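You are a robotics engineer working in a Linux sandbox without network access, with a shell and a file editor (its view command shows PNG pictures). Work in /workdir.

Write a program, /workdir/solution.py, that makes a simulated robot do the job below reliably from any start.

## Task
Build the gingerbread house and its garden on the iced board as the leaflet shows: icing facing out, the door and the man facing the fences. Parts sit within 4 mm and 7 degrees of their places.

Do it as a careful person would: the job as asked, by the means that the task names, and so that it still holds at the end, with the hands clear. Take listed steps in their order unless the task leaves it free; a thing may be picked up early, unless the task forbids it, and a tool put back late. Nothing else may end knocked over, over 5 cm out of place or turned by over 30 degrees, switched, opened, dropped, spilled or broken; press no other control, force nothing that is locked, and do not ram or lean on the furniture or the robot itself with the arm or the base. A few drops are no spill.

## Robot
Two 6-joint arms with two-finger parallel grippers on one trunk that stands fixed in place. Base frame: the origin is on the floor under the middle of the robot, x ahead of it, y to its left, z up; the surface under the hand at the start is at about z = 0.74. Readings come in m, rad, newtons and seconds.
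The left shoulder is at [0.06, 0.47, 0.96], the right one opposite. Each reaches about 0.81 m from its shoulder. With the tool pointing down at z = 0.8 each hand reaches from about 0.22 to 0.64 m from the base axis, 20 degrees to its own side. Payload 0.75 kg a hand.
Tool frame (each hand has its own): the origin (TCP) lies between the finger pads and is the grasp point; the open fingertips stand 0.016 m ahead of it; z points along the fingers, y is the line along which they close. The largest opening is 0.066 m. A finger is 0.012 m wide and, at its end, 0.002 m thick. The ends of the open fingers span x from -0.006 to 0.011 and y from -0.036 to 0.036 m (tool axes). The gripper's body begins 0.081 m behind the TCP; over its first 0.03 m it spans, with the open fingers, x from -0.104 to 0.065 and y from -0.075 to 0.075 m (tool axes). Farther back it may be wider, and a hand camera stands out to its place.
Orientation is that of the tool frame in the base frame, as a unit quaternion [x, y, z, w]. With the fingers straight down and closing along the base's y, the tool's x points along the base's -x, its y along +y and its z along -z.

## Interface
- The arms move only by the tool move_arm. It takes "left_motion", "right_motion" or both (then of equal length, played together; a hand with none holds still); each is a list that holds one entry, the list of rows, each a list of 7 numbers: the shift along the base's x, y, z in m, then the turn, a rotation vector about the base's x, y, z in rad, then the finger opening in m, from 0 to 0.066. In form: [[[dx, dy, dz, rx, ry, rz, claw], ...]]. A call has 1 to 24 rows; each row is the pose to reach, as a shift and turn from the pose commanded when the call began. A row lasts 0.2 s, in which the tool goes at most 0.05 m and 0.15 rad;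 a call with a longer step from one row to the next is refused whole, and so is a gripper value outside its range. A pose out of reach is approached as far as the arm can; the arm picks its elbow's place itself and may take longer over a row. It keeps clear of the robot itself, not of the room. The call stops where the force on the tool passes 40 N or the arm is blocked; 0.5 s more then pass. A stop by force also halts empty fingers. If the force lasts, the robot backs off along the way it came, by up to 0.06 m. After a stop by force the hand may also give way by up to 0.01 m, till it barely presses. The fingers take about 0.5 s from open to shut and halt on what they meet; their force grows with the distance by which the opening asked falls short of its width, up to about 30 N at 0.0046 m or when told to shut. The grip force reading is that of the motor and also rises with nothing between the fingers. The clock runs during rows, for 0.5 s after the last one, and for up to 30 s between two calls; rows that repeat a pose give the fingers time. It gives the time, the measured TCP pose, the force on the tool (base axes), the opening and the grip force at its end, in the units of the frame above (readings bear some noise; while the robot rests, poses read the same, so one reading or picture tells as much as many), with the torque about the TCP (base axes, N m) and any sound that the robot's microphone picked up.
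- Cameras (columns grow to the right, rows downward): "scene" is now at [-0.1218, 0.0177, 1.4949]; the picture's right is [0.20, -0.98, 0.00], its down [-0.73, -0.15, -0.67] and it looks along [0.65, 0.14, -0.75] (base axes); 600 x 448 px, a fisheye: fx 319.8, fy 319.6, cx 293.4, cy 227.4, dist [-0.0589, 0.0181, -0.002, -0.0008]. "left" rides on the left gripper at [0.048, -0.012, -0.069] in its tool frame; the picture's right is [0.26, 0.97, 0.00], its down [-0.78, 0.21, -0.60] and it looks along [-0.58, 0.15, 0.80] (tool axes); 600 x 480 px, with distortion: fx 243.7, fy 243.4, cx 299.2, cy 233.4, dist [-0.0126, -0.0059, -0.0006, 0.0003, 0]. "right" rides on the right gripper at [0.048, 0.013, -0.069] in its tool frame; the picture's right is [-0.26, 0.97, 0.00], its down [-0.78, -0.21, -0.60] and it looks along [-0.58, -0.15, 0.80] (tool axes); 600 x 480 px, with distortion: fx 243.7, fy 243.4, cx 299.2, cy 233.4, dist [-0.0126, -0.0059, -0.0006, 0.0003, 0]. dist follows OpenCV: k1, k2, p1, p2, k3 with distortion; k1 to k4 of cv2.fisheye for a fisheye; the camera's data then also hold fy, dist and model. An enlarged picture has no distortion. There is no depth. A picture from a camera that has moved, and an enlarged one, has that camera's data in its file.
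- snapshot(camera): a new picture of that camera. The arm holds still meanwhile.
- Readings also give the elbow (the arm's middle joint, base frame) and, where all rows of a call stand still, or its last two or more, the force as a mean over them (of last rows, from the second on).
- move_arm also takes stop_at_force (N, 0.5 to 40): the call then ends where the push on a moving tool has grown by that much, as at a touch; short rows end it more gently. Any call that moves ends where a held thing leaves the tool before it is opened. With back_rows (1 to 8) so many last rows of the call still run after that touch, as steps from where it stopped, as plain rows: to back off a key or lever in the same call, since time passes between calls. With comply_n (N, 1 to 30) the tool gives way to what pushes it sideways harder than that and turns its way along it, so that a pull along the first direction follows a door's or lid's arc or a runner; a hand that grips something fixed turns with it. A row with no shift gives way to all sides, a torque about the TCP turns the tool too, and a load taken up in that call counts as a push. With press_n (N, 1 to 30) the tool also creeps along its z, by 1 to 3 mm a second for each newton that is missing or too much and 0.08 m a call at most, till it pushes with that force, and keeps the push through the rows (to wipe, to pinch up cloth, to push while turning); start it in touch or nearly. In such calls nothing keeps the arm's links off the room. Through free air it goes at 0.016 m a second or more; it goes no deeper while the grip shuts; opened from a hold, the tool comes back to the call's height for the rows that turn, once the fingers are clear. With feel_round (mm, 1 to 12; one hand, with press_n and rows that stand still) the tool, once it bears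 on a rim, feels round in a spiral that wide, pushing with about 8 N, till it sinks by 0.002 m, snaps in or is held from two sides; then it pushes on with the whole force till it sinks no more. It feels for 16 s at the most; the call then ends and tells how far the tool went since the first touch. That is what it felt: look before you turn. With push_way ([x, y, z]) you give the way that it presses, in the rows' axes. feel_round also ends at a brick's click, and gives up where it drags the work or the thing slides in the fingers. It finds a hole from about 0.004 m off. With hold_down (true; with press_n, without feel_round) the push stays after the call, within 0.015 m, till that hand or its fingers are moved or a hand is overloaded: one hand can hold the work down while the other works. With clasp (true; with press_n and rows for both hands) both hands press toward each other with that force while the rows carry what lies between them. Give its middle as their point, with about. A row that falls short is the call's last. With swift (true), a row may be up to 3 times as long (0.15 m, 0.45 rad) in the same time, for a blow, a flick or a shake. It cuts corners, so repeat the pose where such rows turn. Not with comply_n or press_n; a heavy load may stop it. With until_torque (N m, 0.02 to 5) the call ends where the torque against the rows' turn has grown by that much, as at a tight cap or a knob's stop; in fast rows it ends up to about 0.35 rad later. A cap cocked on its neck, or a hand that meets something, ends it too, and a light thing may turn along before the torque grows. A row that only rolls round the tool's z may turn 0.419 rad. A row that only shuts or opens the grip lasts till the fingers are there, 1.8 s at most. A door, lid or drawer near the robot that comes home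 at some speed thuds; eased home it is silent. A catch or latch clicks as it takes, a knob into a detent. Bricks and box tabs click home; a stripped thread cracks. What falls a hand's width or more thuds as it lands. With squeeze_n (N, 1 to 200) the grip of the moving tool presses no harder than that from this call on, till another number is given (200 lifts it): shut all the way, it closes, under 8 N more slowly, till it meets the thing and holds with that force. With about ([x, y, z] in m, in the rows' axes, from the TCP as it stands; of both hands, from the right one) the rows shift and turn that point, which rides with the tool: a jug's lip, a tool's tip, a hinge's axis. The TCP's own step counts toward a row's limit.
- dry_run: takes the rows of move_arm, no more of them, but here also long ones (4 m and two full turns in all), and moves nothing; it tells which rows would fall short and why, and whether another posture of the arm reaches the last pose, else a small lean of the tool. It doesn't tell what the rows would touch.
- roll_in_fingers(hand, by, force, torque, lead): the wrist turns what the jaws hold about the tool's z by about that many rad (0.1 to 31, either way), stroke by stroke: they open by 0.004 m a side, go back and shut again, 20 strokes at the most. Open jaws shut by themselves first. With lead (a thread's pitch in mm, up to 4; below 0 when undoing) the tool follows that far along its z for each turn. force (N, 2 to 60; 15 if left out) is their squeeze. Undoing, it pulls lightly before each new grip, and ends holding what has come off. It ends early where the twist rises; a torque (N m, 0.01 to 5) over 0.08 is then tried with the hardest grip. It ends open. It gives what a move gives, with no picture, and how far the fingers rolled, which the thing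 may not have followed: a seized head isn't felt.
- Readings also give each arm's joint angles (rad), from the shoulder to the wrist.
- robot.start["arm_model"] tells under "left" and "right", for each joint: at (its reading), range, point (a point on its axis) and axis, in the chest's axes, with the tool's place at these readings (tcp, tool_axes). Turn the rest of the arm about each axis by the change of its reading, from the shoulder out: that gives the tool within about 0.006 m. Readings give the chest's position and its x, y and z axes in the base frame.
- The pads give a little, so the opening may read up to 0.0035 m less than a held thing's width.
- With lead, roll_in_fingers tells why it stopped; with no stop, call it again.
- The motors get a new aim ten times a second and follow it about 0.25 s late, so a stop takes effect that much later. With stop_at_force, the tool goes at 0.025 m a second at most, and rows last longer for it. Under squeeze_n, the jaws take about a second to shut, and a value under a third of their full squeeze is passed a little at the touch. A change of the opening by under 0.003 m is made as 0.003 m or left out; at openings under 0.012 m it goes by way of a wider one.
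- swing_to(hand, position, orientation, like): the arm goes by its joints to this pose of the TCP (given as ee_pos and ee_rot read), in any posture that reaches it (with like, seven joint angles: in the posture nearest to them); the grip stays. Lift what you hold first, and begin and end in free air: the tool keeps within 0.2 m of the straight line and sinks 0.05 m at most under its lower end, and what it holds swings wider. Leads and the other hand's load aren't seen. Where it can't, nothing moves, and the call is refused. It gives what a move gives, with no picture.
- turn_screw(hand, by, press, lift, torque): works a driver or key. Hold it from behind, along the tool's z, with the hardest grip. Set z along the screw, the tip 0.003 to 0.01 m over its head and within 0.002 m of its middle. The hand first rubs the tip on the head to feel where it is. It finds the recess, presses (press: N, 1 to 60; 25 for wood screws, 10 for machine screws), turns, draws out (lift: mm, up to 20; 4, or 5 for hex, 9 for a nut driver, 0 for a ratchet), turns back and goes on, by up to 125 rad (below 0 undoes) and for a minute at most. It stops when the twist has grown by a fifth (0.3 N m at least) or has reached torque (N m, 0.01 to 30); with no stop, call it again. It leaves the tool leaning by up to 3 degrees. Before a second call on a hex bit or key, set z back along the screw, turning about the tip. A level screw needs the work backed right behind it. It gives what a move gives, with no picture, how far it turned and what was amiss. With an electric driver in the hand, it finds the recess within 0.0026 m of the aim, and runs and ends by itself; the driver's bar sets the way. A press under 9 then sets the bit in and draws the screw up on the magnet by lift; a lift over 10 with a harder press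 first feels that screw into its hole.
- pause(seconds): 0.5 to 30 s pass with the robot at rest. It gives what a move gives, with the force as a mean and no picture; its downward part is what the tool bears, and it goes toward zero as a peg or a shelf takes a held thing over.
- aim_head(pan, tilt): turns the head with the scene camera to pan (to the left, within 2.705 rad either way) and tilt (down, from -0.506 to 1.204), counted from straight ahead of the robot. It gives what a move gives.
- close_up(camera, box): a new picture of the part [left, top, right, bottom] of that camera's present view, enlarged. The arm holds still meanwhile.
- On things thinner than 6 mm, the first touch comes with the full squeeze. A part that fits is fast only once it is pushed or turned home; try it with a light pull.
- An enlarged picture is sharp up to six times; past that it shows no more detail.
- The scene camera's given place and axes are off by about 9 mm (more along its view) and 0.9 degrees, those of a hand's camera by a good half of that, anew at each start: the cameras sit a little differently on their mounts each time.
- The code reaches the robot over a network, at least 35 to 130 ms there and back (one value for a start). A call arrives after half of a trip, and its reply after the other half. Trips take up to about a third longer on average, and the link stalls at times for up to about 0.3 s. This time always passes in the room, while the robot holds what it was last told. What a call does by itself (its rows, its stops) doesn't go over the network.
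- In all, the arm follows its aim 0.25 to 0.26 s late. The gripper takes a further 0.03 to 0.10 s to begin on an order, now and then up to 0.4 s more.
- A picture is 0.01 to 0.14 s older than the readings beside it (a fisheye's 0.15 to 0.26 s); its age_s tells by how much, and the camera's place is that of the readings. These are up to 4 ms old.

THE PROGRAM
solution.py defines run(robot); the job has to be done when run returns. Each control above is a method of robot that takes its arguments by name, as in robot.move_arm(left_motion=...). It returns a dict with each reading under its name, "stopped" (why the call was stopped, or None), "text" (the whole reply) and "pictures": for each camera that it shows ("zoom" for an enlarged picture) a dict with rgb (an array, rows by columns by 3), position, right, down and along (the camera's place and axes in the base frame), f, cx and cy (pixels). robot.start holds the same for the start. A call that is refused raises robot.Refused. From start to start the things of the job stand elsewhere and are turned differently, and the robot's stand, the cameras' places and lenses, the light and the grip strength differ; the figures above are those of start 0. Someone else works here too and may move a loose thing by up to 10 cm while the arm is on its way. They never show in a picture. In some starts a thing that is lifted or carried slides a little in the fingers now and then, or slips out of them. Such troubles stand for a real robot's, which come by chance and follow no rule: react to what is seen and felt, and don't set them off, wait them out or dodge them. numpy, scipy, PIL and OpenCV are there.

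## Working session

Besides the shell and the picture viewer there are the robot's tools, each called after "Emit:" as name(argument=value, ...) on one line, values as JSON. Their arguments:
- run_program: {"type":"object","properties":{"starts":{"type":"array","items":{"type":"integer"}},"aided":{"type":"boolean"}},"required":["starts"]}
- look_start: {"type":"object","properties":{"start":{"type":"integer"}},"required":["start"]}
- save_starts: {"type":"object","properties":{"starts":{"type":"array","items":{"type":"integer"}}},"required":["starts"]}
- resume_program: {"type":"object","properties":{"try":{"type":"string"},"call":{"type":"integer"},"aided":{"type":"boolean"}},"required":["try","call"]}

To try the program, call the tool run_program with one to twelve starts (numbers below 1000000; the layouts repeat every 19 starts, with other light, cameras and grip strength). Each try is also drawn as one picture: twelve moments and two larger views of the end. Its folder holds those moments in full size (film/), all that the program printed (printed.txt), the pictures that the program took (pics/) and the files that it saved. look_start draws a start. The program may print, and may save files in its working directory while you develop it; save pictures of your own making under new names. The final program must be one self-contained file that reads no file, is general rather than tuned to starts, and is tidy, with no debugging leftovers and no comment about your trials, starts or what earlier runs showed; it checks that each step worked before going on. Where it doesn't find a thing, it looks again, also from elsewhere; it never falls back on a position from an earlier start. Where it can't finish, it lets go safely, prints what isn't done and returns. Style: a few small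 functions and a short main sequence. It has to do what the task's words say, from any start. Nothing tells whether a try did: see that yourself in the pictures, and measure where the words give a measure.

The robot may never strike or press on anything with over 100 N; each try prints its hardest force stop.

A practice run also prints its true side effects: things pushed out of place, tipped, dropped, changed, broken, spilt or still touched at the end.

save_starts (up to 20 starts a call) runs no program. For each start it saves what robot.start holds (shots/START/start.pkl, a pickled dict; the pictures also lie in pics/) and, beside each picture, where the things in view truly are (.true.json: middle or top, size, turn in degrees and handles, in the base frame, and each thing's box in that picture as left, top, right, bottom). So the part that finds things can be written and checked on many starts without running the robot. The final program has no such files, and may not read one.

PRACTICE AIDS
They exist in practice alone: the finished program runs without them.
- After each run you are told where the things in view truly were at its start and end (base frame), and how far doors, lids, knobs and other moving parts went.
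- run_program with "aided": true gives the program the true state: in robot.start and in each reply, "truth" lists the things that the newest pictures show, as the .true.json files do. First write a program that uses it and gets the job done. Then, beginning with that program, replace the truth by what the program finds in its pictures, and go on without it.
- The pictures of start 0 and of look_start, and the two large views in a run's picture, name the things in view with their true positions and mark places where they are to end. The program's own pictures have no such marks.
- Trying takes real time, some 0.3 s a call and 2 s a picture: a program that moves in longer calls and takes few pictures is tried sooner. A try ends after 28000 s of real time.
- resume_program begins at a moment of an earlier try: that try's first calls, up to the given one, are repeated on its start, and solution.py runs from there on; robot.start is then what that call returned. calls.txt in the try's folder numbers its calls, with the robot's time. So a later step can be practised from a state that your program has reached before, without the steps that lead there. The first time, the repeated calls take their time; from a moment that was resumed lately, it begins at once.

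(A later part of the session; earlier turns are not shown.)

```bash
cd /workdir && cat src/g_skills.py
```

```text
# ---------------------------------------------------------------- getting to know the table and the arms

def take_view(world, arm, points, merit, but=None):
    """Brings a hand's camera to where it sees most of these points, from a direction of high merit. Tells whether it did."""
    spot = points.mean(0)
    views = np.vstack([viewpoints(world, arm, spot, distance, 0.06, (25, 42, 60, 78)) for distance in (0.23, 0.31, 0.42)])
    eyes = (arm.true_chain(views)[-1] @ arm.camera.local)[:, :3, 3]
    solids = world.obstacles(but, arms=[arm.other])
    shown = np.mean([render(solids, point, eyes - point)[0] > 1 for point in points], 0)
    worth = shown * merit(unit(eyes - spot)) - 0.5 * norm(eyes - spot) - 0.05 * strain(views)
    arm.claw = WIDE
    return (shown > 0.2).any() and attempt(travel, world, arm, views[worth.argmax()])


def peer_at(world, spot, earlier=(), but=None):
    """Brings the camera of an empty hand over a spot, seeing it otherwise than the earlier views; returns that camera, or None."""
    def merit(sights):
        return np.min([norm(np.cross(sights, unit(view.T[:3, 3] - spot))) for view in earlier] or [0], 0) + sights[:, 2]

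    for arm in sorted(world.arms, key=lambda arm: norm(arm.shoulder[:3, 3] - spot)):
        if arm.load is None:
            park(world, arm.other)
            if take_view(world, arm, spot + apply(SPINS[::4], [(0.02, 0, 0.005)])[:, 0], merit, but):
                return arm.camera


def wide_views(world, thing):
    """Views of the table: from the head, from above where a thing was, and from above the rest, what the head can't see first."""
    park(world, *world.arms)
    yield overview(world)
    spots = table_spots(world.table, 0.02, 0.02) + 0.01 * Z
    eye, was = world.scene.T[:3, 3], middle_of(thing)
    hidden = render(world.obstacles(), eye, spots - eye)[0] < 1
    free = render(world.obstacles(), 9 * Z, spots - 9 * Z)[0] > 1
    worth = free * (0.01 + hidden) + 99 * (norm(spots - was) < 0.05)
    while worth.max() > 0:
        near = cdist(spots, spots) < 0.14
        middle = (near @ worth).argmax()
        spot, worth = np.average(spots, 0, near[middle] * worth), worth * ~near[middle]
        if camera := peer_at(world, spot):
            yield world.picture(camera, spot[None], 0.25)


def locate(world, part, spot):
    """Finds how a part lies near a spot, from the head and from close by. Tells whether it is there."""
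    park(world, *world.arms)
    searches, camera, poses = [], world.scene, []
    while camera and len(searches) < 4:
        searches.append(Search(world.picture(camera, spot[None], 1.8 * part.kind.core.radius), [(part.kind.look, HERE)], 3))
        if len(searches) > 1:
            poses = likely_poses(searches, part.kind, spot)
            if not poses or sum(search.covers(poses[0][None])[0] > 0.07 for search in searches) > 1:
                break
            spot = apply(poses[0], part.kind.core.centre)
        camera = peer_at(world, spot, [search.view for search in searches])
    views = [search.view for search in searches]
    support, T = max([(0, None), *((support_for(views, part, T), T) for T in poses)], key=lambda item: item[0])
    if support > 0:
        put_loose(part, T)
        part.known = any([measure(world, view, part) for view in (views[-1], views[0])])
    return part.known


def rest_on_things(world, part):
    """Lifts a part that was found out of what it lies on. In or near a place, it goes with the board."""
    if any(place.kind is part.kind and offset(world, part, place) < 3 for place in itertools.chain(*STEPS)):
        lay(part, world.board, inv(world.board.T) @ part.T, 1)
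    else:
        poses = np.array([at(z=rise) @ part.T for rise in range(6)])
        part.local = poses[clearance(part.kind.core, poses, world.obstacles(part), MM).clip(max=0.5 * MM).argmax()]


def still_there(world, thing):
    """Checks from the head, else from close by, that a thing is about where it was. What is hidden counts as there."""
    if look(world, world.scene, thing)[0]:
        return True
    camera = peer_at(world, middle_of(thing), but=thing)
    if camera is None or look(world, camera, thing)[0] is not False:
        return True
    support = thing.parent
    return bool(support) and try_poses(world, world.picture(camera, corners(thing), 0.03), thing, [thing.local],
                                       lambda part, local: lay(part, support, local, 4))


def find(world, thing, views=None):
    """Looks for a thing where it was, then all over the table, then from elsewhere, in so many views at the most."""
    park(world, *world.arms)
    fixed = thing.kind.steady or thing.parent in (world.board, *world.stands) and attempt(find, world, thing.parent)
    if thing.known and fixed and still_there(world, thing):
        return
    thing.known = False
    for view in itertools.islice(wide_views(world, thing), views):
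        if thing.kind.steady:
            if seek(world, view, thing):
                return
        else:
            blobs = Search(view, [(thing.kind.look, HERE)], 2).blobs(world.table)
            if any(locate(world, thing, spot) for spot in itertools.islice(blobs, 3)):
                return rest_on_things(world, thing)
    if views is None:
        raise Trouble(f'can\'t find the {thing.kind.name}')


def calibrate(world, arm):
    """Finds how an arm's camera is mounted and how its joints read, from its fingers and the board."""
    arm.claw, tried, good = WIDE, [], 0
    while good < 4:
        views = viewpoints(world, arm, world.board.T[:3, 3], 0.27 if good else 0.35, 0.04 if good else 0.07)
        if len(tried) == 10 or not len(views):
            raise Trouble(f'the {arm.name} camera doesn\'t make out the board')
        novelty = norm(views[:, None] - tried).min(1) if tried else -np.arange(len(views))
        tried.append(views[np.argmax(novelty if good or not tried else novelty > 0.7)])
        travel(world, arm, tried[-1])
        measure(world, world.picture(arm.camera, apply(arm.hand.T, fingers(WIDE).corners)), arm.hand)
        if look(world, arm.camera, world.board)[0]:
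            good += 1
        else:
            find(world, world.board)
    park(world, arm)


def get_ready(world):
    """Seeks the steady things from the head, gets to know both arms, and then finds the loose parts that are in view."""
    park(world, *sorted(world.arms, key=lambda arm: -arm.side * arm.T[1, 3]))
    world.robot.aim_head(pan=0.0, tilt=0.87)
    world.scene.put(None, camera_pose(world.robot.snapshot(camera='scene')['pictures']['scene']), spread((8, 8, 12), 0.9))
    wide = overview(world)
    for tries, thing in itertools.product((3, 5), (world.leaflet, world.board, *world.stands)):
        if not thing.known:
            seek(world, wide, thing, tries)
    for thing in world.board, world.leaflet, *world.stands[:2]:
        if not thing.known:
            find(world, thing)
    for arm in world.arms:
        calibrate(world, arm)
    for part in world.loose:
        attempt(find, world, part, 1)


# ---------------------------------------------------------------- handling a part

def sight(world, arm, part):
    """Measures a part and what bears it with a hand's camera, else with the head's. From afar a lollipop's stick
    can seem to lie in many ways, so the head can't overrule the hand about it."""
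    for camera in arm.camera, world.scene:
        seen = look(world, camera, *filter(None, (part.parent, part)))
        if seen[-1] or seen[0] and part.parent in world.stands and part.kind is not CANDY:
            return
        if seen[-1] is False and part.kind in LOLLIES and part.parent is None:
            break
    raise Trouble(f'the {part.kind.name} isn\'t where it should be')


def holds(arm, width):
    return max(0.6, width - 4.5) < arm.gap < width + 3


def in_hand(arm, local, doubt=1):
    """Notes how the load lies in the hand. It can slide and turn between the pads."""
    pivot, play = inv(local) @ pads(arm.pinch), np.array((4, 6, 4) if arm.load.kind in LOLLIES else (1.2, 2, 1.2))
    arm.load.put(arm.hand, local, spread((doubt, 0.4, doubt), play * (1, doubt, 1), pivot), spread((3, 0.5, 3), 1.3 * play + (1, 3.4, 1), pivot))


def take(world, arm, part, G, pinch):
    """Grips a part so that the hand lies at G on it. Tells whether it did, or found that this grip won't do."""
    arm.claw, planned = opening(pinch), part.T @ G
    arm.tried.append(planned)
    travel(world, arm, arm.solve(planned @ BACK))
    if abs(arm.gap - arm.claw) > 3:
        arm.grip(arm.claw)
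    for back, within in (-25, (3, 2, 6, 3)), (0, (1.5, 1.2, 2.5, 2)):
        sight(world, arm, part)
        change = step_between(planned, part.T @ G)
        if norm(change[:3]) > 4 * MM or norm(change[3:]) > 5 * DEG:
            if not np.isfinite(grip_costs(world, part, way_out(world, part), arm, G[None], [arm.claw])[0, 0]):
                arm.glide(planned @ BACK, 12)
                return False
        arm.settle(part.T @ G @ at(z=back), part.T @ G, within)
    arm.grip(0)
    if not holds(arm, pinch.width):
        raise Trouble(f'the fingers missed the {part.kind.name}')
    arm.load, arm.pinch = part, pinch._replace(skew=0)
    in_hand(arm, askew(pinch) @ inv(G))
    return True


def let_go(arm, push=None):
    """Opens the hand, gives the part a last push, and draws the hand back."""
    arm.grip(opening(arm.pinch))
    arm.load = None
    if push is not None:
        arm.glide(pose(push) @ arm.hand.T, 3, True)
    arm.glide(arm.hand.T @ at(z=-20), 6)
    arm.glide(arm.hand.T @ at(z=-40), 14)


def check_load(world, arm, *more, around=()):
    """Measures these things and how the load lies in the hand, with both cameras. Tells of each whether it was seen."""
    if not holds(arm, arm.pinch.width):
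        raise Trouble(f'the {arm.load.kind.name} has left the hand')
    return np.array([look(world, camera, *more, arm.load, around=around) for camera in (world.scene, arm.camera)], bool).any(0)


def examine(world, arm):
    """Shows the load to the head's camera to find how it lies in the hand, however far it has turned."""
    part, local, pivot = arm.load, arm.load.local, pads(arm.pinch)
    spot = np.array([0.36, 0.14 * arm.side, 1.0])
    facing = pose(spot, axes(X, (world.scene.T[:3, 3] - spot) * (1 if local[1, 1] < 0 else -1))) @ turn(0, -40 * DEG)
    q = arm.solve(np.array([facing @ turn(0, a) @ turn(2, b) @ turn(1, np.arange(0, 360, 20) * DEG)
                            for a in np.array([0, 25, -25]) * DEG for b in np.array([0, 30, -30]) * DEG]).reshape(-1, 4, 4))
    q = q[strain(q) < 2]
    q = q[room_of(arm, q, arm.gap, world.obstacles(part), 0.04, part) > 0.03]
    for goal in q[np.argsort(strain(q) + 0.3 * np.abs(q - arm.q) @ LEVERS)][:9:4]:
        travel(world, arm, goal)
        if check_load(world, arm)[0]:
            return
        turned = pivot @ turn(1, np.arange(-90, 91, 15) * DEG) @ inv(pivot) @ local
        if try_poses(world, world.picture(world.scene, corners(part), 0.06), part, turned, lambda _, T: in_hand(arm, T, 6)):
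            return
        in_hand(arm, local)


def pick_up(world, arm, part, G, pinch):
    park(world, arm.other)
    if take(world, arm, part, G, pinch):
        for T in way_out(world, part)[1:]:
            arm.glide(T @ inv(part.local), 6, True)
        check_load(world, arm)


def hand_over(world, giver, part, q, G, pinch):
    travel(world, giver, q)
    if not check_load(world, giver)[0]:
        examine(world, giver)
        travel(world, giver, q)
    if take(world, giver.other, part, G, pinch):
        let_go(giver)
        park(world, giver)
        check_load(world, giver.other)


def witness(world, arm, T):
    """Brings the idle hand's camera to watch the load, when that is at T: from the working hand's side, but a roof
    from across its ridge, along which it has the least play. Returns the cameras gained."""
    def merit(sights):
        if arm.load.kind is ROOF:
            return 1.1 - np.abs(sights @ T[:3, 1]).clip(0.2)
        return 0.3 + np.abs(sights @ arm.hand.T[:3, 1]).clip(max=0.7)

    points = apply(T, arm.load.kind.core.points[::len(arm.load.kind.core.points) // 12])
    return [arm.other.camera] if take_view(world, arm.other, points, merit, arm.load) else []


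def insert(world, arm, place, S):
    """Brings the load from the start of a place's way to its end. A foot is worked into its slot with a little sway,
    since it sticks on the chamfer. Where that fails, it goes back the way it came."""
    def hand(T):
        return footing(world, place) @ T @ S @ inv(part.local)

    def measure_all():
        around = [apply(frame, part.kind.core.corners)]
        if not any([look(world, camera, world.board, *bearers(world, place), part, around=around)[-1] for camera in cameras]):
            raise Trouble(f'the {part.kind.name} has shifted in the hand')

    def push(share, pace, sway):
        """Pushes on to this share of the way from its end; returns how many mm the part is still from the end."""
        arm.glide(hand(blend(end, entry, share)), pace, True, sway * MM * frame[:3, :2].T)
        measure_all()
        error = twist_of(inv(frame) @ part.T @ inv(footing(world, place) @ end @ S) @ frame)
        if norm(error[:2]) > 4 * MM or norm(error[3:]) > 4.5 * DEG or not holds(arm, arm.pinch.width):
            raise Trouble(f'the {part.kind.name} goes askew')
        return error[2] / MM

    part, (end, entry) = arm.load, place.way[:2]
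    frame = footing(world, place) @ pose(end[:3, 3], axes(entry[:3, 3] - end[:3, 3], Y))
    slotted = part.kind not in (ROOF, CANDY) and end[2, 2] > 0.9
    cameras = [*witness(world, arm, footing(world, place) @ entry @ S), world.scene, arm.camera]
    try:
        for k in range(len(place.way) - 2, 0, -1):
            if k in (1, len(place.way) - 2):
                arm.settle(hand(place.way[k]), frame, (3, 3, 5, 3))
                measure_all()
                arm.settle(hand(place.way[k]), frame, (1.3, 0.5 if part.kind is ROOF else 1.3, 3, 1.5), 4)
            else:
                arm.glide(hand(place.way[k]), 3, True)
        if not (any(push(0.3, 0.7 if slotted else 3, 1.3 * slotted) < 8 for _ in range(3)) and push(-0.1, 3, 0) < 4.5):
            raise Trouble(f'the {part.kind.name} doesn\'t go in')
    except Trouble:
        for T in place.way[k:]:
            arm.glide(hand(T), 5, True)
        in_hand(arm, part.local, 2)
        raise


def put_down(world, arm, part, place, S):
    """Brings a part into a place, and lets go."""
    def hover():
        travel(world, arm, arm.solve(footing(world, place) @ place.way[-1] @ S @ inv(part.local)))
        around = [apply(world.board.T @ place.local, part.kind.core.corners)]
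        return check_load(world, arm, world.board, *bearers(world, place), around=around)

    park(world, arm.other)
    seen = hover()
    if not seen[0]:
        find(world, world.board)
    if not seen[-1]:
        examine(world, arm)
    if not np.isfinite(held_costs(world, arm, [place])[0, np.abs(part.kind.turns - S).sum((1, 2)).argmin()]):
        return
    if not (seen[0] and seen[-1]):
        hover()
    arm.tried.append(footing(world, place) @ place.way[0] @ S @ inv(part.local))
    insert(world, arm, place, S)
    seat = footing(world, place) @ place.local
    tips = apply(inv(seat) @ arm.hand.T, TIP * MM * Z)[1] + np.sign(place.lean[1, 2]) * (opening(arm.pinch) - arm.pinch.width) / 2 * MM
    lay(part, world.board, inv(world.board.T) @ seat @ S, 0.7)
    let_go(arm, None if place.lean is HERE else -tips * seat[:3, 1])
    sight(world, arm, part)


# ---------------------------------------------------------------- choosing what to do next

def misfit(world, part, place):
    """How far a part is from a place, where 1 is the most that will do."""
    if not part.known or part.kind is not place.kind or world.holder(part):
        return np.inf
    return offset(world, part, place)


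def offset(world, part, place):
    seat = world.board.T @ place.local
    return max(norm(apply(seat, part.kind.core.centre) - middle_of(part)) / (3.3 * MM), angle_between(part.kind, seat, part.T) / (6 * DEG))


def way_out(world, part):
    """The poses through which a part is lifted from where it lies."""
    for place in itertools.chain(*STEPS):
        if place.kind is part.kind and offset(world, part, place) < 3:
            return world.board.T @ place.way @ inv(world.board.T @ place.local) @ part.T
    return straight(part.kind, part.T, 14).way


def held_costs(world, arm, places):
    """What it costs to put the load down as it is held, at each of these places (rows) in each of its turns."""
    grip = inv(arm.load.local)[None], [opening(arm.pinch)]
    return np.array([grip_costs(world, arm.load, way_in(world, place), arm, *grip)[:, 0] + place.cost for place in places])


def plan_pick(world, part, value):
    """A gable or wall that no hand reaches squarely is gripped askew."""
    grips, least, step = grips_of(part.kind), np.inf, None
    for skew, (k, arm) in itertools.product((0, 5, -5, 13, -13) if part.kind in (*GABLES, SIDE) else (0,), enumerate(world.arms)):
        if (costs := value[k] + 0.6 * abs(skew)).min() < least:
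            pinches = [pinch._replace(skew=skew) for pinch in grips.pinches]
            poses = grips.poses @ np.array([*map(askew, pinches)])
            costs = costs + grip_costs(world, part, way_out(world, part), arm, poses, np.array([*map(opening, pinches)]))
            if skew:
                costs[:, ~fits(part.kind, poses, opening(pinches[0]))] = np.inf
            if costs.min() < least:
                least, (turned, grip) = costs.min(), np.unravel_index(costs.argmin(), costs.shape)
                step = pick_up, arm, part, part.kind.turns[turned] @ poses[grip], pinches[grip]
    return step


def plan_put(world, arm, places, limit):
    costs = held_costs(world, arm, places)
    where, turned = np.unravel_index(costs.argmin(), costs.shape)
    return (put_down, arm, arm.load, places[where], arm.load.kind.turns[turned]) if costs.min() < limit else None


def plan_carry(world, arm, places, value):
    part, grips, limit = arm.load, grips_of(arm.load.kind), held_costs(world, arm, places).min()
    handed = value[world.arms.index(arm.other)] + swap_costs(part.kind, part.kind.turns @ inv(part.local), grips.poses).min(0)
    for grip in np.argsort(handed)[:25]:
        if handed[grip] < limit and (found := meeting(world, part, arm, grip)):
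            return hand_over, arm, part, *found, grips.pinches[grip]
    return plan_put(world, arm, places, np.inf)


def plan(world, part, place):
    """The next step (a function and its arguments) that brings a part nearer to its place, or None."""
    arm, goals, stops = world.holder(part), list(leanings(place)), []
    if arm and (step := plan_put(world, arm, goals, 2 * HAND_OVER)):
        return step
    for more in free_places(world, part):
        value, stops = costs_to_go(world, part, goals, stops + more)
        if step := plan_carry(world, arm, goals + stops, value) if arm else plan_pick(world, part, value):
            return step


def attempt(job, world, *arguments):
    """Does a job; tells whether it went without trouble."""
    try:
        job(world, *arguments)
        return True
    except (Trouble, world.robot.Refused) as error:
        print(error)
        return False


def recover(world, part):
    """Draws the empty hands back, and looks for the part if no hand holds it. If it fell, it may have hit others."""
    fell = False
    for arm in world.arms:
        if arm.load and not holds(arm, arm.pinch.width):
            put_loose(arm.load, arm.load.T)
            arm.load.known, arm.load, fell = False, None, True
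    for arm in world.arms:
        if arm.load is None and np.abs(arm.q - arm.home).max() > 0.1:
            arm.grip(max(arm.claw, min(WIDE, arm.gap + 12), 20))
            park(world, arm)
    if not world.holder(part):
        find(world, part)
    if fell:
        inspect(world)


def fill(world, place):
    """Brings a part that isn't in a place of its own to this one. A part that no grip gets there is left for later."""
    def spare(part):
        return part.kind is place.kind and all(misfit(world, part, other) > 1 for other in itertools.chain(*STEPS))

    part = min(filter(spare, world.things), key=lambda part: norm(part.T[:3, 3] - (world.board.T @ place.local)[:3, 3]))
    sure, stuck = part in world.present() and part.parent is not world.board, 0
    for arm in world.arms:
        arm.tried.clear()
    for _ in range(20):
        if not sure and not attempt(recover, world, part):
            stuck += 1
        elif misfit(world, part, place) <= 1:
            return
        elif step := plan(world, part, place):
            sure = attempt(step[0], world, *step[1:])
        else:
            print(f'no grip gets the {part.kind.name} to its place')
            sure, stuck = False, stuck + 1
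        if stuck > 1:
            return clear_hands(world)
    raise Trouble(f'the {part.kind.name} doesn\'t get to its place')


def open_places(world, steps, limit=1):
    return [place for place in itertools.chain(*steps) if all(misfit(world, part, place) > limit for part in world.things)]


def inspect(world):
    """Checks from the head that all parts on the board are still as they were put."""
    find(world, world.board)
    for part in world.carried_by(world.board):
        if look(world, world.scene, part)[0] is False:
            attempt(find, world, part)


def clear_hands(world):
    """Lays down what a hand still holds, and draws both back."""
    for arm, _ in itertools.product(world.arms, range(3)):
        if arm.load and (step := plan_put(world, arm, list(itertools.chain(*free_places(world, arm.load))), np.inf)):
            attempt(put_down, world, *step[1:])
    park(world, *world.arms)


def build(world):
    """Takes the leaflet's steps in their order; each begins when those before it are seen to be done."""
    get_ready(world)
    for done in range(1, len(STEPS) + 1):
        for _ in range(3):
            for place in open_places(world, STEPS[:done]):
                fill(world, place)
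            inspect(world)
            if not open_places(world, STEPS[:done]):
                break
        if open_places(world, STEPS[:done], 2):
            raise Trouble(f'step {done} of the leaflet can\'t be finished')


def run(robot):
    world = World(robot)
    attempt(build, world)
    attempt(clear_hands, world)
    missing = [place.kind.name for place in open_places(world, STEPS)]
    print('Not done: ' + ', '.join(missing) if missing else 'All parts are in their places.')
```

```bash
cd /workdir && cat src/b_shapes.py
```

```text
# ---------------------------------------------------------------- the kit (mm; x to the right, y to the back, z up)

WALL, CLOTH, PLATE, ICING = (170, 165, 155), (88, 113, 136), (200, 203, 205), (236, 228, 214)
BISCUIT, WOOD, WAFER, COCOA = (178, 104, 55), (205, 165, 108), (200, 170, 100), (80, 45, 25)
RED, YELLOW, GREEN, BLUE = (180, 36, 42), (215, 168, 30), (45, 130, 48), (45, 95, 180)
PINK, PAPER, DARK, BLACK = (238, 175, 190), (205, 203, 197), (45, 32, 30), (42, 42, 42)
SPINS = turn(2, np.arange(0, 360, 15) * DEG)
LYING = turn(0, -90 * DEG)

# Where a part can be gripped: the point between the pads, the line along which they close, the width there,
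# how far the fingertips reach past the point, how much worse this grip is than the best, and by how many degrees
# the hand comes askew; the part squares up with the pads as it is lifted.
Pinch = namedtuple('Pinch', 'point axis width depth cost skew', defaults=(0,))


class Kind:
    """body: its pieces; icing: pieces that only show; turns: the turns that leave it the same; rests: how a part
    can be laid down. A thing without pinches is steady: it always stands level on the table."""

    def __init__(self, name, body, icing=(), pinches=(), turns=HERE[None], rests=(LYING, HERE)):
        self.name, self.pinches, self.turns, self.steady = name, pinches, turns, not pinches
        self.core, self.look = Solid(body), Solid([*body, *icing])
        self.round = len(turns) >= len(SPINS)
        self.rests = [pose([*-apply(T, self.core.centre)[:2], -apply(T, self.core.corners)[:, 2].min()]) @ T for T in rests]


def socket(x, y, half_x, base, colour, floor, half_y=4, wall=5.5, height=12.4):
    """A slot: four walls that are chamfered inside at the top, and its floor."""
    profile = (0.5, 0), (0.5, height - 2.4), (3, height), (0.5 + wall, height), (0.5 + wall, 0)
    corners = (1, 1), (1, -1), (-1, -1), (-1, 1), (1, 1)
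    walls = [[(x + i * (half_x + out), y + j * (half_y + out), base + z) for out, z in profile for i, j in pair]
             for pair in itertools.pairwise(corners)]
    bottom = box(x - half_x - 0.5, x + half_x + 0.5, y - half_y - 0.5, y + half_y + 0.5, base - 1, base + 0.5)
    return [(points, colour) for points in walls] + [(bottom, floor)]


def sweet(x, y, z, r, colour):
    return lathe(x, y, [(0.8 * r, z), (r, z + 0.2 * r), (0.75 * r, z + 0.42 * r), (0.3 * r, z + 0.56 * r)], 12), colour


def stud(x, z, r, colour):
    """A sweet on a part's front."""
    return sweet(x, z, 4.1, r, colour)[0][:, [0, 2, 1]] * (1, -1, 1), colour


def piping(path, r=1.3, colour=ICING):
    """A line of icing on a part's front."""
    section = (1, 0), (1, 0.5), (0.45, 1.1), (-0.45, 1.1), (-1, 0.5), (-1, 0)
    lines = [(a, b, unit(b - a)[::-1] * (r, -r)) for a, b in itertools.pairwise(np.array(path, float))]
    return [([(p[0] + s * n[0], -4 - h * r, p[1] + s * n[1]) for p in (a, b) for s, h in section], colour)
            for a, b, n in lines]


def by_faces(middle, points):
    """Pinches across a flat part's faces; they are the better, the nearer they lie over its middle."""
    return [Pinch((side * x, 0, z), Y, 8, 7, 0.02 * x + 0.01 * abs(z - middle))
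            for x, z in points for side in ((1, -1) if x else (1,))]


def by_edges(x, z, axis, width, cost):
    return [Pinch((x, 0, z), axis, width, depth, cost + extra) for depth, extra in ((7, 0), (2, 1))]


def iced_board():
    def bevelled(x, y0, y1, z0, z1, bevel):
        return np.vstack([box(-x, x, y0, y1, z0, z1 - bevel), box(bevel - x, x - bevel, y0 + bevel, y1 - bevel, z0, z1)])

    body = [(bevelled(149.8, -111.8, 111.8, 0, 11.8, 1.2), PLATE), (bevelled(46.5, -6.5, 76.5, 11.8, 26.6, 2.5), ICING)]
    body += socket(0, 35, 55, 12, ICING, DARK, 50, 7, 14.5) + socket(0, -58, 14, 12, ICING, DARK)
    for side in 1, -1:
        body += socket(side * 115, 60, 9, 12, ICING, DARK) + socket(side * 50, -94, 28, 12, ICING, DARK)
        body += [(lathe(side * 112, -40, [(13.6, 11.8), (7.9, 30.7)]), GREEN)]
    icing = [(s * ribbon + (0, 0, 5.2), RED) for s in (1, -1) for ribbon in (box(149.9, 150.7, -108, 108, -4, 4), box(-146, 146, 111.9, 112.7, -4, 4))]
    icing += [sweet(x, y, 11.8, 4.1, colour) for x, y, colour in
              ((-6, -78, RED), (5, -86, GREEN), (-5, -95, YELLOW), (5, -104, BLUE), (4, -40, PINK))]
    return Kind('iced board', body, icing)


def stand(name, half_x, half_y, slots, more=()):
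    sockets = [piece for kind, x, y in slots for piece in socket(x, y, half_width(kind), 10, WOOD, (110, 80, 50))]
    return Kind(name, [(box(-half_x, half_x, -half_y, half_y, 0, 10), WOOD), *sockets, *more])


def half_width(kind):
    """Half the width of a flat part's foot."""
    return kind.core.corners[kind.core.corners[:, 2] < MM, 0].max() / MM


def gable(name, icing):
    down, out = unit([1, -1]), unit([1, 1])
    foot = np.array([0, APEX]) + PEG * down
    peg = slab([foot + s * w * down + h * out for w, h in ((6.4, -1), (6.4, 8), (4.8, 11.7)) for s in (1, -1)])
    body = [slab([*both_sides([(55, 0), (55, APEX - 55)]), (0, APEX)]), *mirrored(peg)]
    border = piping([(-50.3, 18.2), (-50.3, 64.4), (0, 113.7), (50.3, 64.4), (50.3, 18.2)])
    pinches = by_faces(75, [(0, 104), (0, 78), (26, 78), (42, 54), (42, 28), (0, 12), (30, 12)])
    pinches += [pinch for s in (1, -1) for pinch in by_edges(s * (foot[0] + 3.5), foot[1] + 3.5, unit([s, 0, -1]), 13, 14)]
    return Kind(name, [(points, BISCUIT) for points in body], border + icing, pinches)


def door_gable():
    icing = [(slab([(15.2, 17.6), *arc(0, 48.5, 15.2, 0, 180, 8), (-15.2, 17.6)], -4.6, -3.9), RED)]
    icing += piping([(16.2, 18.2), *arc(0, 48.5, 16.2, 0, 180, 8), (-16.2, 18.2)]) + piping(arc(0, 86.8, 8, n=10), 1.8, GREEN)
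    icing += [stud(x, 29 + 14.1 * k, 3.9, colour) for x in (33, -33) for k, colour in enumerate((YELLOW, GREEN, PINK))]
    return gable('door gable', icing)


def window_gable():
    icing = piping(arc(0, 58.6, 18)) + piping([(-18, 58.6), (18, 58.6)], 1.1) + piping([(0, 40.6), (0, 76.6)], 1.1)
    return gable('window gable', icing + [stud(0, 58.6, 3.6, YELLOW)] + [stud(x, 27, 3.9, BLUE) for x in (-30, -10, 10, 30)])


def side_wall():
    icing = [(box(x - 11, x + 11, -4.3, -3.9, 23, 47), YELLOW) for x in (-19, 19)]
    for x, k in itertools.product((-19, 19), (-1, 0, 1)):
        icing += piping([(x - 11, 35 + 12 * k), (x + 11, 35 + 12 * k)], 1) + piping([(x + 11 * k, 23), (x + 11 * k, 47)], 1)
    pinches = by_faces(45, [(0, 50), (0, 34), (10, 56), (21, 56), (31, 55), (31, 28), (0, 12)]) + by_edges(0, 31.5, Z, 63, 5)
    return Kind('side wall', [(box(-41, 41, -4, 4, 0, 63), BISCUIT)], icing, pinches)


def tree():
    tiers = [(23.9, 18), (11.2, 40.3)], [(18.6, 40.3), (7.5, 60.7)], [(12.7, 60.7), (0.8, 85)]
    body = [(slab(both_sides(outline)), BISCUIT) for outline in ([(9, 0), (9, 18)], *tiers)]
    icing = [(slab(both_sides([(max(x - 1.1, 0.1), min(z, 83)) for x, z in tier]), -4.4, 4.4), GREEN) for tier in tiers]
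    icing += [stud(x, z, 2.3, colour) for x, z, colour in ((-1, 65, RED), (5, 46, PINK), (-7, 29, YELLOW), (11, 24, RED))]
    return Kind('tree', body, icing, by_faces(48, [(0, 64), (0, 47), (0, 28), (10, 25), (0, 10)]) + by_edges(0, 9, X, 18, 3))


def man():
    outlines = (both_sides([(14, 0), (14, 8.5), (11, 35)]), arc(0, 58.3, 10.7)[1:],
                both_sides([(21.8, 35), (23, 44.7), (11, 46.8), (4, 48.8)]))
    icing = [stud(0, 24.8 + 8.1 * k, 2.5, colour) for k, colour in enumerate((RED, GREEN, RED))]
    icing += [stud(x, 60.6, 1.6, ICING) for x in (-4, 4)] + piping(arc(0, 57.3, 5.5, 205, 335, 3), 1)
    pinches = by_faces(45, [(0, 58), (0, 41), (14, 40), (0, 16)])
    pinches += by_edges(0, 58.3, X, 21, 0.8) + by_edges(0, 41, X, 46, 1.2) + by_edges(0, 24, X, 24, 2)
    return Kind('man', [(slab(outline), BISCUIT) for outline in outlines], icing, pinches)


def fence():
    body = [box(-28, 28, -4, 4, 0, 30.2), *(slab([(x - 7, 30.2), (x + 7, 30.2), (x, 42)]) for x in (-21, -7, 7, 21))]
    icing = [(box(-26.4, 26.4, -4.2, 4.2, z - 1.9, z + 1.9), COCOA) for z in (19.4, 28.7)]
    pinches = by_faces(25, [(0, 25), (7, 27), (19, 26), (0, 10)]) + by_edges(0, 21, X, 56, 2)
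    return Kind('fence', [(points, WAFER) for points in body], icing, pinches, SPINS[::12])


def roof():
    plate = mirrored(box(7.8, 47.5, -66, 66, 0, 8)) + [box(-7.8, 7.8, *y, 0, 8) for y in ((-66, -51), (-41, 41), (51, 66))]
    body = [(points, BISCUIT) for points in plate] + [(lathe(0, 0, [(10.9, 8), (10.9, 25.5), (9, 27.5)]), PINK)]
    icing = [sweet(s * 31, s * (2.5 - k) * 20.6, 8, 3.5, (YELLOW, GREEN, RED)[k % 3]) for s in (1, -1) for k in range(6)]
    pinches = [Pinch((0, 0, 20), T[:3, 0], 22, 7, 0) for T in SPINS[:12]]
    pinches += [Pinch((x, y, 4), Z, 8, 6, 4) for x, y in ((36, 0), (24, 57), (-24, 57))]
    return Kind('roof', body, icing, pinches, SPINS[::12], [HERE])


def lollipop(name, colour):
    head = lathe(0, 0, [(r, BALL + z) for r, z in arc(0, 0, 11.4, -80, 80, 8)], 16)
    body = [(head, colour), (lathe(0, 0, [(12.3, 61.2), (12.3, 65.6)], 16), colour),
            (lathe(0, 0, [(1.1, 0), (2.2, 1.8), (2.2, 63)], 12), ICING)]
    pinches = [Pinch((0, 0, BALL), rot(Y * slant * DEG) @ X, 24, 5, abs(slant) / 25) for slant in range(-54, 55, 18)]
    return Kind(name, body, (), pinches, SPINS, [turn(0, 81 * DEG)])


def candy_stick():
    pinches = [Pinch((0, 0, z), X, 13, 3.5, 0.03 * z) for z in (0, 22, 45)]
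    body = [(lathe(0, 0, [(6.5, -63), (6.5, 63)]), (215, 208, 200))]
    return Kind('candy stick', body, (), pinches, np.vstack([SPINS, SPINS @ turn(0, np.pi)]), [LYING])


def candy_rest():
    blocks = [p for y in (-45, 45) for p in mirrored(slab([(0, 0), (16, 0), (16, 13), (6.6, 13), (0, 10)], y - 4, y + 4))]
    return Kind('candy rest', [(points, WOOD) for points in (box(-16, 16, -51.4, 51.4, 0, 4), *blocks)])


def leaflet():
    sheet = apply(turn(0, -LEAN * DEG), box(-210, 210, 0, 2, 0, 303))
    return Kind('leaflet', [(sheet, PAPER)])


APEX, PEG, BALL, LEAN = 120.8, 48, 63.4, 29
GABLES = DOOR, WINDOW = door_gable(), window_gable()
SIDE, ROOF, CANDY, TREE, MAN, FENCE = side_wall(), roof(), candy_stick(), tree(), man(), fence()
LOLLIES = RED_LOLLY, YELLOW_LOLLY = lollipop('red lollipop', RED), lollipop('yellow lollipop', YELLOW)
WALL_SLOTS = (SIDE, 0, -105), (SIDE, 0, -35), (DOOR, 0, 35), (WINDOW, 0, 105)
TRIM_SLOTS = (FENCE, -42, -85), (FENCE, 42, -85), (MAN, 0, 0), (TREE, -42, 85), (TREE, 42, 85)
HOLDERS = [(lathe(x, 0, [(8.9, 10), (8.9, 26.4)]), WOOD) for x in (-64, 64)]
BOARD, LEAFLET = iced_board(), leaflet()

# The things that hold parts at first, with their parts.
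STANDS = {
    stand('wall stand', 66, 125, WALL_SLOTS): [(kind, at(x, y, 10.5)) for kind, x, y in WALL_SLOTS],
    stand('trimmings stand', 88, 110, TRIM_SLOTS, HOLDERS): [(kind, at(x, y, 10.5)) for kind, x, y in TRIM_SLOTS],
    candy_rest(): [(CANDY, at(z=18.5) @ LYING)],
}
LOOSE = ROOF, ROOF, *LOLLIES

# A part's place on the board, and the way into it: the poses through which it comes, from the one in which it is
# let go back to the first. One that is let go leaning has a cost, and a lean: about where the hand would have it,
# if it still held it after pushing it upright.
Place = namedtuple('Place', 'kind local way lean cost', defaults=(HERE, 0))


def straight(kind, local, depth, way=Z):
    """A place that a part enters by a straight way, `depth` mm of it in touch."""
    return Place(kind, local, np.array([at(*way * height) @ local for height in (0, depth + 3, depth + 28)]))


def slot(kind, x, y, yaw=0):
    return straight(kind, at(x, y, 12.5, yaw), 14)


def between_gables(side):
    """A wall comes in from the side, askew. Its leading end is brought against one gable; then the other end fits."""
    local = at(side * 51, 35, 12.5, side * 90)
    return Place(SIDE, local, local @ [HERE, at(z=18), at(2.5, 0, 34), at(2.5, -8, 35, 8), at(-4, -8, 35, 8), at(-4, -25, 43, 8)])


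def on_pegs(side):
    local = at(0, 35, 12.5 + APEX) @ turn(1, side * 45 * DEG) @ at(side * PEG)
    return straight(ROOF, local, 12, local[:3, 2])


def in_gumdrop(kind, side):
    return straight(kind, at(side * 112, -40, 13), 18)


def leanings(place):
    """The ways to fill a place. A wall that the hand can't reach upright is set into its groove leaning outward
    or inward; the opened fingers then push it upright, and it slides home."""
    yield place
    for angle in (6, 11, 16) if place.kind is SIDE else (4, -4, 8, -8, 12, -12) if place.kind in GABLES else ():
        rise, tilt, height = 0.62 * abs(angle), turn(0, angle * DEG), 49 if place.kind is SIDE else 84
        way = np.array([place.way[0] @ at(z=rise), *place.way[1:]]) @ tilt
        lean = at(0, 3.5 * np.sign(angle), height + rise) @ tilt @ at(z=-height)
        yield place._replace(way=way, lean=lean, cost=1 + abs(angle) * height / 270)


STEPS = [
    [slot(WINDOW, 0, 81, 180), slot(DOOR, 0, -11)],
    [between_gables(-1), between_gables(1)],
    [on_pegs(1), on_pegs(-1)],
    [straight(CANDY, at(0, 35, 12.5 + APEX + 8) @ LYING, 6)],
    [slot(TREE, -115, 60), slot(TREE, 115, 60), in_gumdrop(RED_LOLLY, -1), in_gumdrop(YELLOW_LOLLY, 1)],
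    [slot(MAN, 0, -58), slot(FENCE, -50, -94), slot(FENCE, 50, -94)],
]
YARD = straight(ROOF, at(0, -81, 24.4, 90), 5)  # a roof can lie on the empty front sockets


# ---------------------------------------------------------------- the robot's shape (mm)

TIP = 16.4


def finger_middle(z):
    """The tool's x of the fingers' middle line at the tool's z."""
    return 3.6 + 0.104 * (z - TIP)


@functools.cache
def fingers(gap, sections=2):
    stations = (TIP, 4.8, -0.6, 2.6), (-33.5, 19.3, 5.2, 25.4), (-48, 23.5, 6.2, 27), (-60, 24, 7.9, 27)
    rings = [[(finger_middle(z) + s * half, gap / 2 + y, z) for y in faces for s in (1, -1)] for z, half, *faces in stations]
    return Solid([(np.vstack(part) * (1, side, 1), BLACK) for part in (rings[:2], rings[1:])[:sections] for side in (1, -1)])


def palm(side):
    pieces = (box(-22, 22, -76, 76, -104, -75), box(-20, 20, -45, 45, -76, -60), box(-40, 24, -45, 45, -140, -104),
              box(-118, -40, -24, 24, -142, -93), box(-38, 38, -42, 42, -215, -140))
    camera = box(20, 66, -12 * side - 10, -12 * side + 10, -104, -72)
    return Solid([(points, BLACK) for points in pieces]), Solid([(camera, BLACK)])


FOREARM = Solid([(box(-38, 38, -44, 44, -30, 310), BLACK)])
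UPPER_ARM = Solid([(np.vstack([box(-40, 40, -50, 50, 0, 300), box(40, 95, -50, 50, 260, 335)]), BLACK)])
TRUNK = Solid([(points, BLACK) for points in (box(-200, 180, -620, 620, 700, 837),
                                              *(lathe(60, y, [(100, 835), (65, 1000)], 8) for y in (-470, 470)))])
```

```bash
cd /workdir && cat src/f_plan.py
```

```text
# ---------------------------------------------------------------- planning

BACK = at(z=-60)  # from a grip to where the open hand hovers before it
HAND_OVER, STOP_OVER = 5, 4  # what these cost, in the measure of strain
Grips = namedtuple('Grips', 'poses pinches gaps costs swaps')


def opening(pinch):
    return min(WIDE, round(pinch.width + abs(pinch.skew) / 2) + 9)


def pads(pinch):
    """Where a pinch's point lies in the tool's frame."""
    return at(finger_middle(TIP - pinch.depth), 0, TIP - pinch.depth)


def askew(pinch):
    """From the hand's pose square to a part to the one with the pinch's skew."""
    return pads(pinch) @ turn(0, pinch.skew * DEG) @ inv(pads(pinch))


def fits(kind, hands, gap):
    """Which of these poses of the open hand, with the ways to them, are clear of a part."""
    free = np.all([clearance(solid, hands, [(kind.core, HERE)], 9 * MM) > 8 * MM for solid in (*palm(1), palm(-1)[1])], 0)
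    for back, need in (0, 1), (15, 1), (35, 1), (60, 10):
        free &= clearance(fingers(gap), hands @ at(z=-back), [(kind.core, HERE)], 11 * MM) > need * MM
    return free


@functools.cache
def grips_of(kind):
    """The hand's poses on a part, with their pinches, openings and costs, and the cost of a hand-over between any two."""
    poses, pinches, spins = [], [], turn(1, np.arange(0, 360, 7.5 if kind.round else 15) * DEG)
    for pinch in kind.pinches:
        frames = [pose(np.array(pinch.point) * MM, axes(np.cross(pinch.axis, Y if pinch.axis[1] ** 2 < 0.4 else X), s * pinch.axis))
                  for s in ((1,) if kind.round else (1, -1))]
        hands = np.vstack([T @ spins @ inv(pads(pinch)) for T in frames])
        poses.append(hands[fits(kind, hands, opening(pinch))])
        pinches += [pinch] * len(poses[-1])
    poses = np.vstack(poses)
    swaps = np.min([swap_costs(kind, S @ poses, poses) for S in kind.turns], 0)
    return Grips(poses, pinches, np.array([*map(opening, pinches)]), np.array([pinch.cost for pinch in pinches]), swaps)


def swap_costs(kind, given, taken):
    """The cost of a hand-over between any two of these poses of the hands, judged by a few balls along each hand.
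    On a lollipop's head the fingers of both hands pass between each other."""
    tips = [(x, y, z, r) for x, z, r in ((3, 10, 7), (2, -6, 12)) for y in ((-15, 15) if kind in LOLLIES else (0,))]
    balls = np.array([*tips, (0, 0, -30, 20), (0, 0, -58, 26), (0, 0, -110, 60), (50, 0, -88, 22), (-85, 0, -118, 42)]) * MM
    a, b = (apply(poses, balls[:, :3]) for poses in (given, taken))
    room = functools.reduce(np.minimum, (cdist(a[:, i], b[:, j]) - balls[i, 3] - balls[j, 3]
                                         for i, j in itertools.product(range(len(balls)), repeat=2)))
    return np.where(room > 5 * MM, HAND_OVER + 2 * np.clip(1 - room / (20 * MM), 0, 1), np.inf)


def room_of(arm, q, gap, obstacles, within, load=None):
    """How near the arm comes to the obstacles at each of these joint angles; its bulky parts need 6 mm more."""
    (claws, hands), *bulk = arm.bodies(q, gap)
    room = clearance(claws, hands, obstacles, within)
    if load:
        room = clearance(load.kind.core, hands @ load.local, obstacles, within, room)
    for solid, poses in bulk[:3]:
        room = clearance(solid, poses, obstacles, within + 6 * MM, room + 6 * MM) - 6 * MM
    return room


def stance_costs(arm, way, gaps, obstacles):
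    """The cost of gripping or letting go at each of the hand's poses way[0], with the hover behind it and the way from it."""
    hands = way[0]
    stops = [hands, hands @ BACK, way[-1], hands @ at(z=-25), *way[1:-1]]
    q = arm.solve(np.array(stops))
    costs = np.where(np.abs(q - q[0]).max((0, 2)) < 1.2, strain(q).max(0), np.inf)
    for T in arm.tried:  # what has failed once is less likely to work
        costs += 3 * ((norm(hands[:, :3, 3] - T[:3, 3]) < 25 * MM) & (norm(hands[:, :3, :3] - T[:3, :3]).max(1) < 0.45))
    for gap in np.unique(gaps):
        worst = np.full(len(hands), np.inf)
        for k, need in enumerate([1, 6, 4] + [1] * (len(stops) - 3)):
            live = np.flatnonzero((gaps == gap) & np.isfinite(costs) & (worst > 0))
            worst[live] = np.minimum(worst[live], room_of(arm, q[k, live], gap, obstacles, (need + 7) * MM) / MM - need)
        costs += np.where(worst > 0, 3 * np.clip(1 - worst / 7, 0, 1) ** 2, np.inf)
    return costs


def grip_costs(world, part, way, arm, poses, gaps):
    """For each grip (columns) and each of the part's turns (rows): the cost of an arm's using it along the part's way."""
    hands = way[:, None, None] @ part.kind.turns[:, None] @ poses
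    costs = stance_costs(arm, hands.reshape(len(way), -1, 4, 4), np.tile(gaps, hands.shape[1]), world.obstacles(part))
    return costs.reshape(hands.shape[1:3])


def bearers(world, place):
    """The gables, if the place hangs on them."""
    on_house = place.kind in (SIDE, ROOF, CANDY) and abs(place.local[1, 3] - 35 * MM) < MM
    return [part for part in world.carried_by(world.board) if part.kind in GABLES] if on_house else []


def footing(world, place):
    """The frame in which a place is given: the board's, but a place between the gables follows them as they lean."""
    gables, shift = bearers(world, place), 0
    if len(gables) == 2 and place.kind is not CANDY:
        height = 60 * MM if place.kind is SIDE else 90 * MM
        shift = np.clip(np.mean([apply(part.local, height * Z)[1] for part in gables]) - 35 * MM, -2.5 * MM, 2.5 * MM)
    return world.board.T @ pose(shift * Y)


def way_in(world, place):
    """All poses that the part, as it is held, would have on the hand's way to and at a place."""
    return footing(world, place) @ (place.way if place.lean is HERE else np.insert(place.way, 1, place.local @ place.lean, axis=0))


def free_places(world, part):
    """Places where a part can be put down for a while: the board's front yard for a roof, and spots on the table."""
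    yard = clearance(ROOF.core, (world.board.T @ YARD.local)[None], world.obstacles(part, world.board), 0.01)
    yield [YARD] if part.kind is ROOF and yard > 4 * MM else []
    reach = part.kind.core.radius
    spots = np.array([pose(spot) for spot in table_spots(world.table, 0.03, 0.7 * reach + 0.01)])
    disc = Solid([(lathe(0, 0, [(reach / MM, 2), (reach / MM, 30)], 12), CLOTH)])
    spots = spots[clearance(disc, spots, world.obstacles(part)[1:], 0.02) > 10 * MM]
    ease = [np.abs(norm(spots[:, :2, 3] - arm.shoulder[:2, 3]) - 0.42) for arm in world.arms]
    best = {cost.argmin() for cost in (*ease, np.maximum(*ease))} if len(spots) else ()
    for rest in part.kind.rests:
        yield [straight(part.kind, inv(world.board.T) @ spots[k] @ S @ rest, 5) for k in best for S in SPINS[:12:3]]


def costs_to_go(world, part, goals, stops):
    """For each arm and grip: what it costs to get the part from there to one of the goals. Also the stops, each
    with the cost of going on from it."""
    def stances(place):
        way = way_in(world, place)
        return np.array([grip_costs(world, part, way, arm, grips.poses, grips.gaps).min(0) for arm in world.arms])

    grips = grips_of(part.kind)
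    final, between = np.min([stances(goal) + goal.cost for goal in goals], 0), [stances(stop) for stop in stops]
    value = final + grips.costs
    for _ in range(2):
        stops = [stop._replace(cost=STOP_OVER + (costs + value).min()) for stop, costs in zip(stops, between)]
        handed = (grips.swaps + value[::-1, None]).min(2)
        value = grips.costs + np.min([final, handed, *(costs + stop.cost for costs, stop in zip(between, stops))], 0)
    return value, stops


def meeting(world, part, giver, grip):
    """The giver's joint angles for handing the part to the other arm in this grip, and that hand's pose on it; or None."""
    taker, grips = giver.other, grips_of(part.kind)
    given, best = inv(part.local), (np.inf, None)
    obstacles = world.obstacles(part)
    own, others = ([fingers(pinch.width), fingers(opening(pinch)), arm.lens, arm.palm]
                   for arm, pinch in ((giver, giver.pinch), (taker, grips.pinches[grip])))
    for taken in part.kind.turns[::len(part.kind.turns) // 25 + 1] @ grips.poses[grip]:
        hands = np.array([part.local @ taken @ at(z=-back) for back in (0, 20, 40, 60)])
        if any(clearance(solid, hands, [(solid, HERE) for solid in own], 0.01).min() < 3 * MM for solid in others):
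            continue
        across = given[:3, 2] - taken[:3, 2]
        frame = pose(part.kind.core.centre, axes(across, given[:3, 2] + taken[:3, 2] + 0.1 * given[:3, 0]))
        poses = np.array([pose((x, y, z), axes(-giver.side * Y + tilt * X, X)) @ R @ inv(frame) for R in SPINS[::2]
                          for x in (0.33, 0.41) for y in (-0.06, 0, 0.06) for z in (0.93, 0.98, 1.04) for tilt in (0, 0.4, -0.4)])
        q = [arm.solve(poses @ T) for arm, T in ((giver, given), (giver, given @ BACK), (taker, taken), (taker, taken @ BACK))]
        costs = sum(map(strain, q)) + 12 * (poses @ frame)[:, 2, 3] + 0.3 * np.abs(q[0] - giver.q) @ LEVERS
        costs[~(np.maximum(np.abs(q[0] - q[1]), np.abs(q[2] - q[3])).max(1) < 1)] = np.inf
        for k in np.argsort(costs)[:60]:
            if costs[k] < best[0] and all(room_of(arm, angles[k, None], 30, obstacles, 0.03, part if angles is q[0] else None) > 0.025
                                          for arm, angles in zip((giver, giver, taker, taker), q)):
                best = costs[k], (q[0][k], taken)
    return best[1]


def route(world, arm, goal):
    """Joint angles by which an arm gets to the goal. It keeps the clearer of all things, the farther it is from both ends."""
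    obstacles, ends = world.obstacles(arm.load, arms=[arm.other]), np.array([arm.q, goal])
    gap = arm.gap if arm.load else max(arm.gap, arm.claw)
    spare = room_of(arm, ends, gap, obstacles, 0.03, arm.load)

    def free(q):
        need = (np.minimum(0.7 * spare, spare - MM) + growth * np.abs(q[:, None] - ends) @ LEVERS).min(1).clip(max=0.022)
        return room_of(arm, q, gap, obstacles, 0.025, arm.load) >= need

    chance, hands = np.random.default_rng(0), arm.true_chain(ends)[-1]
    nodes = [arm.home, *arm.solve(hands @ BACK), *arm.solve(at(z=60) @ hands), *arm.solve(at(z=120) @ hands)]
    nodes += [end + (0, -up, out * up, 0, 0, 0) for end in (*ends, ends.mean(0)) for up in (0.1, 0.2, 0.35, 0.6) for out in (0, 0.7)]
    for count, growth in (0, 0.1), (15, 0.1), (0, 0.04), (100, 0.015):
        nodes += [chance.normal(end, (0.3, 0.3, 0.3, 0.3, 0.3, 0.2)) - (0, 0.2, 0, 0, 0, 0) for end in (*ends, ends.mean(0)) for _ in range(count)]
        q = np.array([node for node in nodes if np.isfinite(strain(node))])
        q = np.vstack([ends, q[free(q)]])
        lengths, passed = np.abs(q[:, None] - q) @ LEVERS + 0.1, set()
        for _ in range(150):
            before, path = dijkstra(lengths, indices=1, return_predecessors=True)[1], [0]
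            while path[-1] >= 0:
                path.append(before[path[-1]])
            if len(path) == 2:
                break
            for a, b in itertools.pairwise(path[:-1]):
                if (a, b) not in passed and not free(np.linspace(q[a], q[b], int(lengths[a, b] / 0.02))).all():
                    lengths[a, b] = lengths[b, a] = np.inf
                    break
                passed.add((a, b))
            else:
                return q[path[1:-1]]
    raise Trouble(f'no way for the {arm.name} arm')


def travel(world, arm, goal):
    if np.abs(goal - arm.q) @ LEVERS > 0.004:
        for q in route(world, arm, goal):
            arm.sweep(q)


def park(world, *arms):
    for arm in arms:
        if np.abs(arm.q - arm.home).max() > 0.1:
            travel(world, arm, arm.home)


def viewpoints(world, arm, target, distance, room, slopes=(45, 62, 80)):
    """Joint angles from which an arm's camera sees a point past the fingertips, the easiest first."""
    sights = [turn(2, heading) @ turn(1, (90 + slope) * DEG) @ S for heading in np.arange(0, 360, 30) * DEG
              for slope in slopes for S in SPINS[::4]]
    hands = pose(target) @ np.array(sights) @ at(z=-distance / MM) @ turn(0, -18 * DEG) @ inv(arm.camera.local)
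    q = arm.solve(hands[(hands @ inv(WRIST))[:, 0, 3] > 0.08])
    q = q[strain(q) < 1.5]
    q = q[room_of(arm, q, WIDE, world.obstacles(arm.load, arms=[arm.other]), room + MM, arm.load) > room]
    return q[np.argsort(strain(q) + 0.3 * np.abs(q - arm.q) @ LEVERS)]
```

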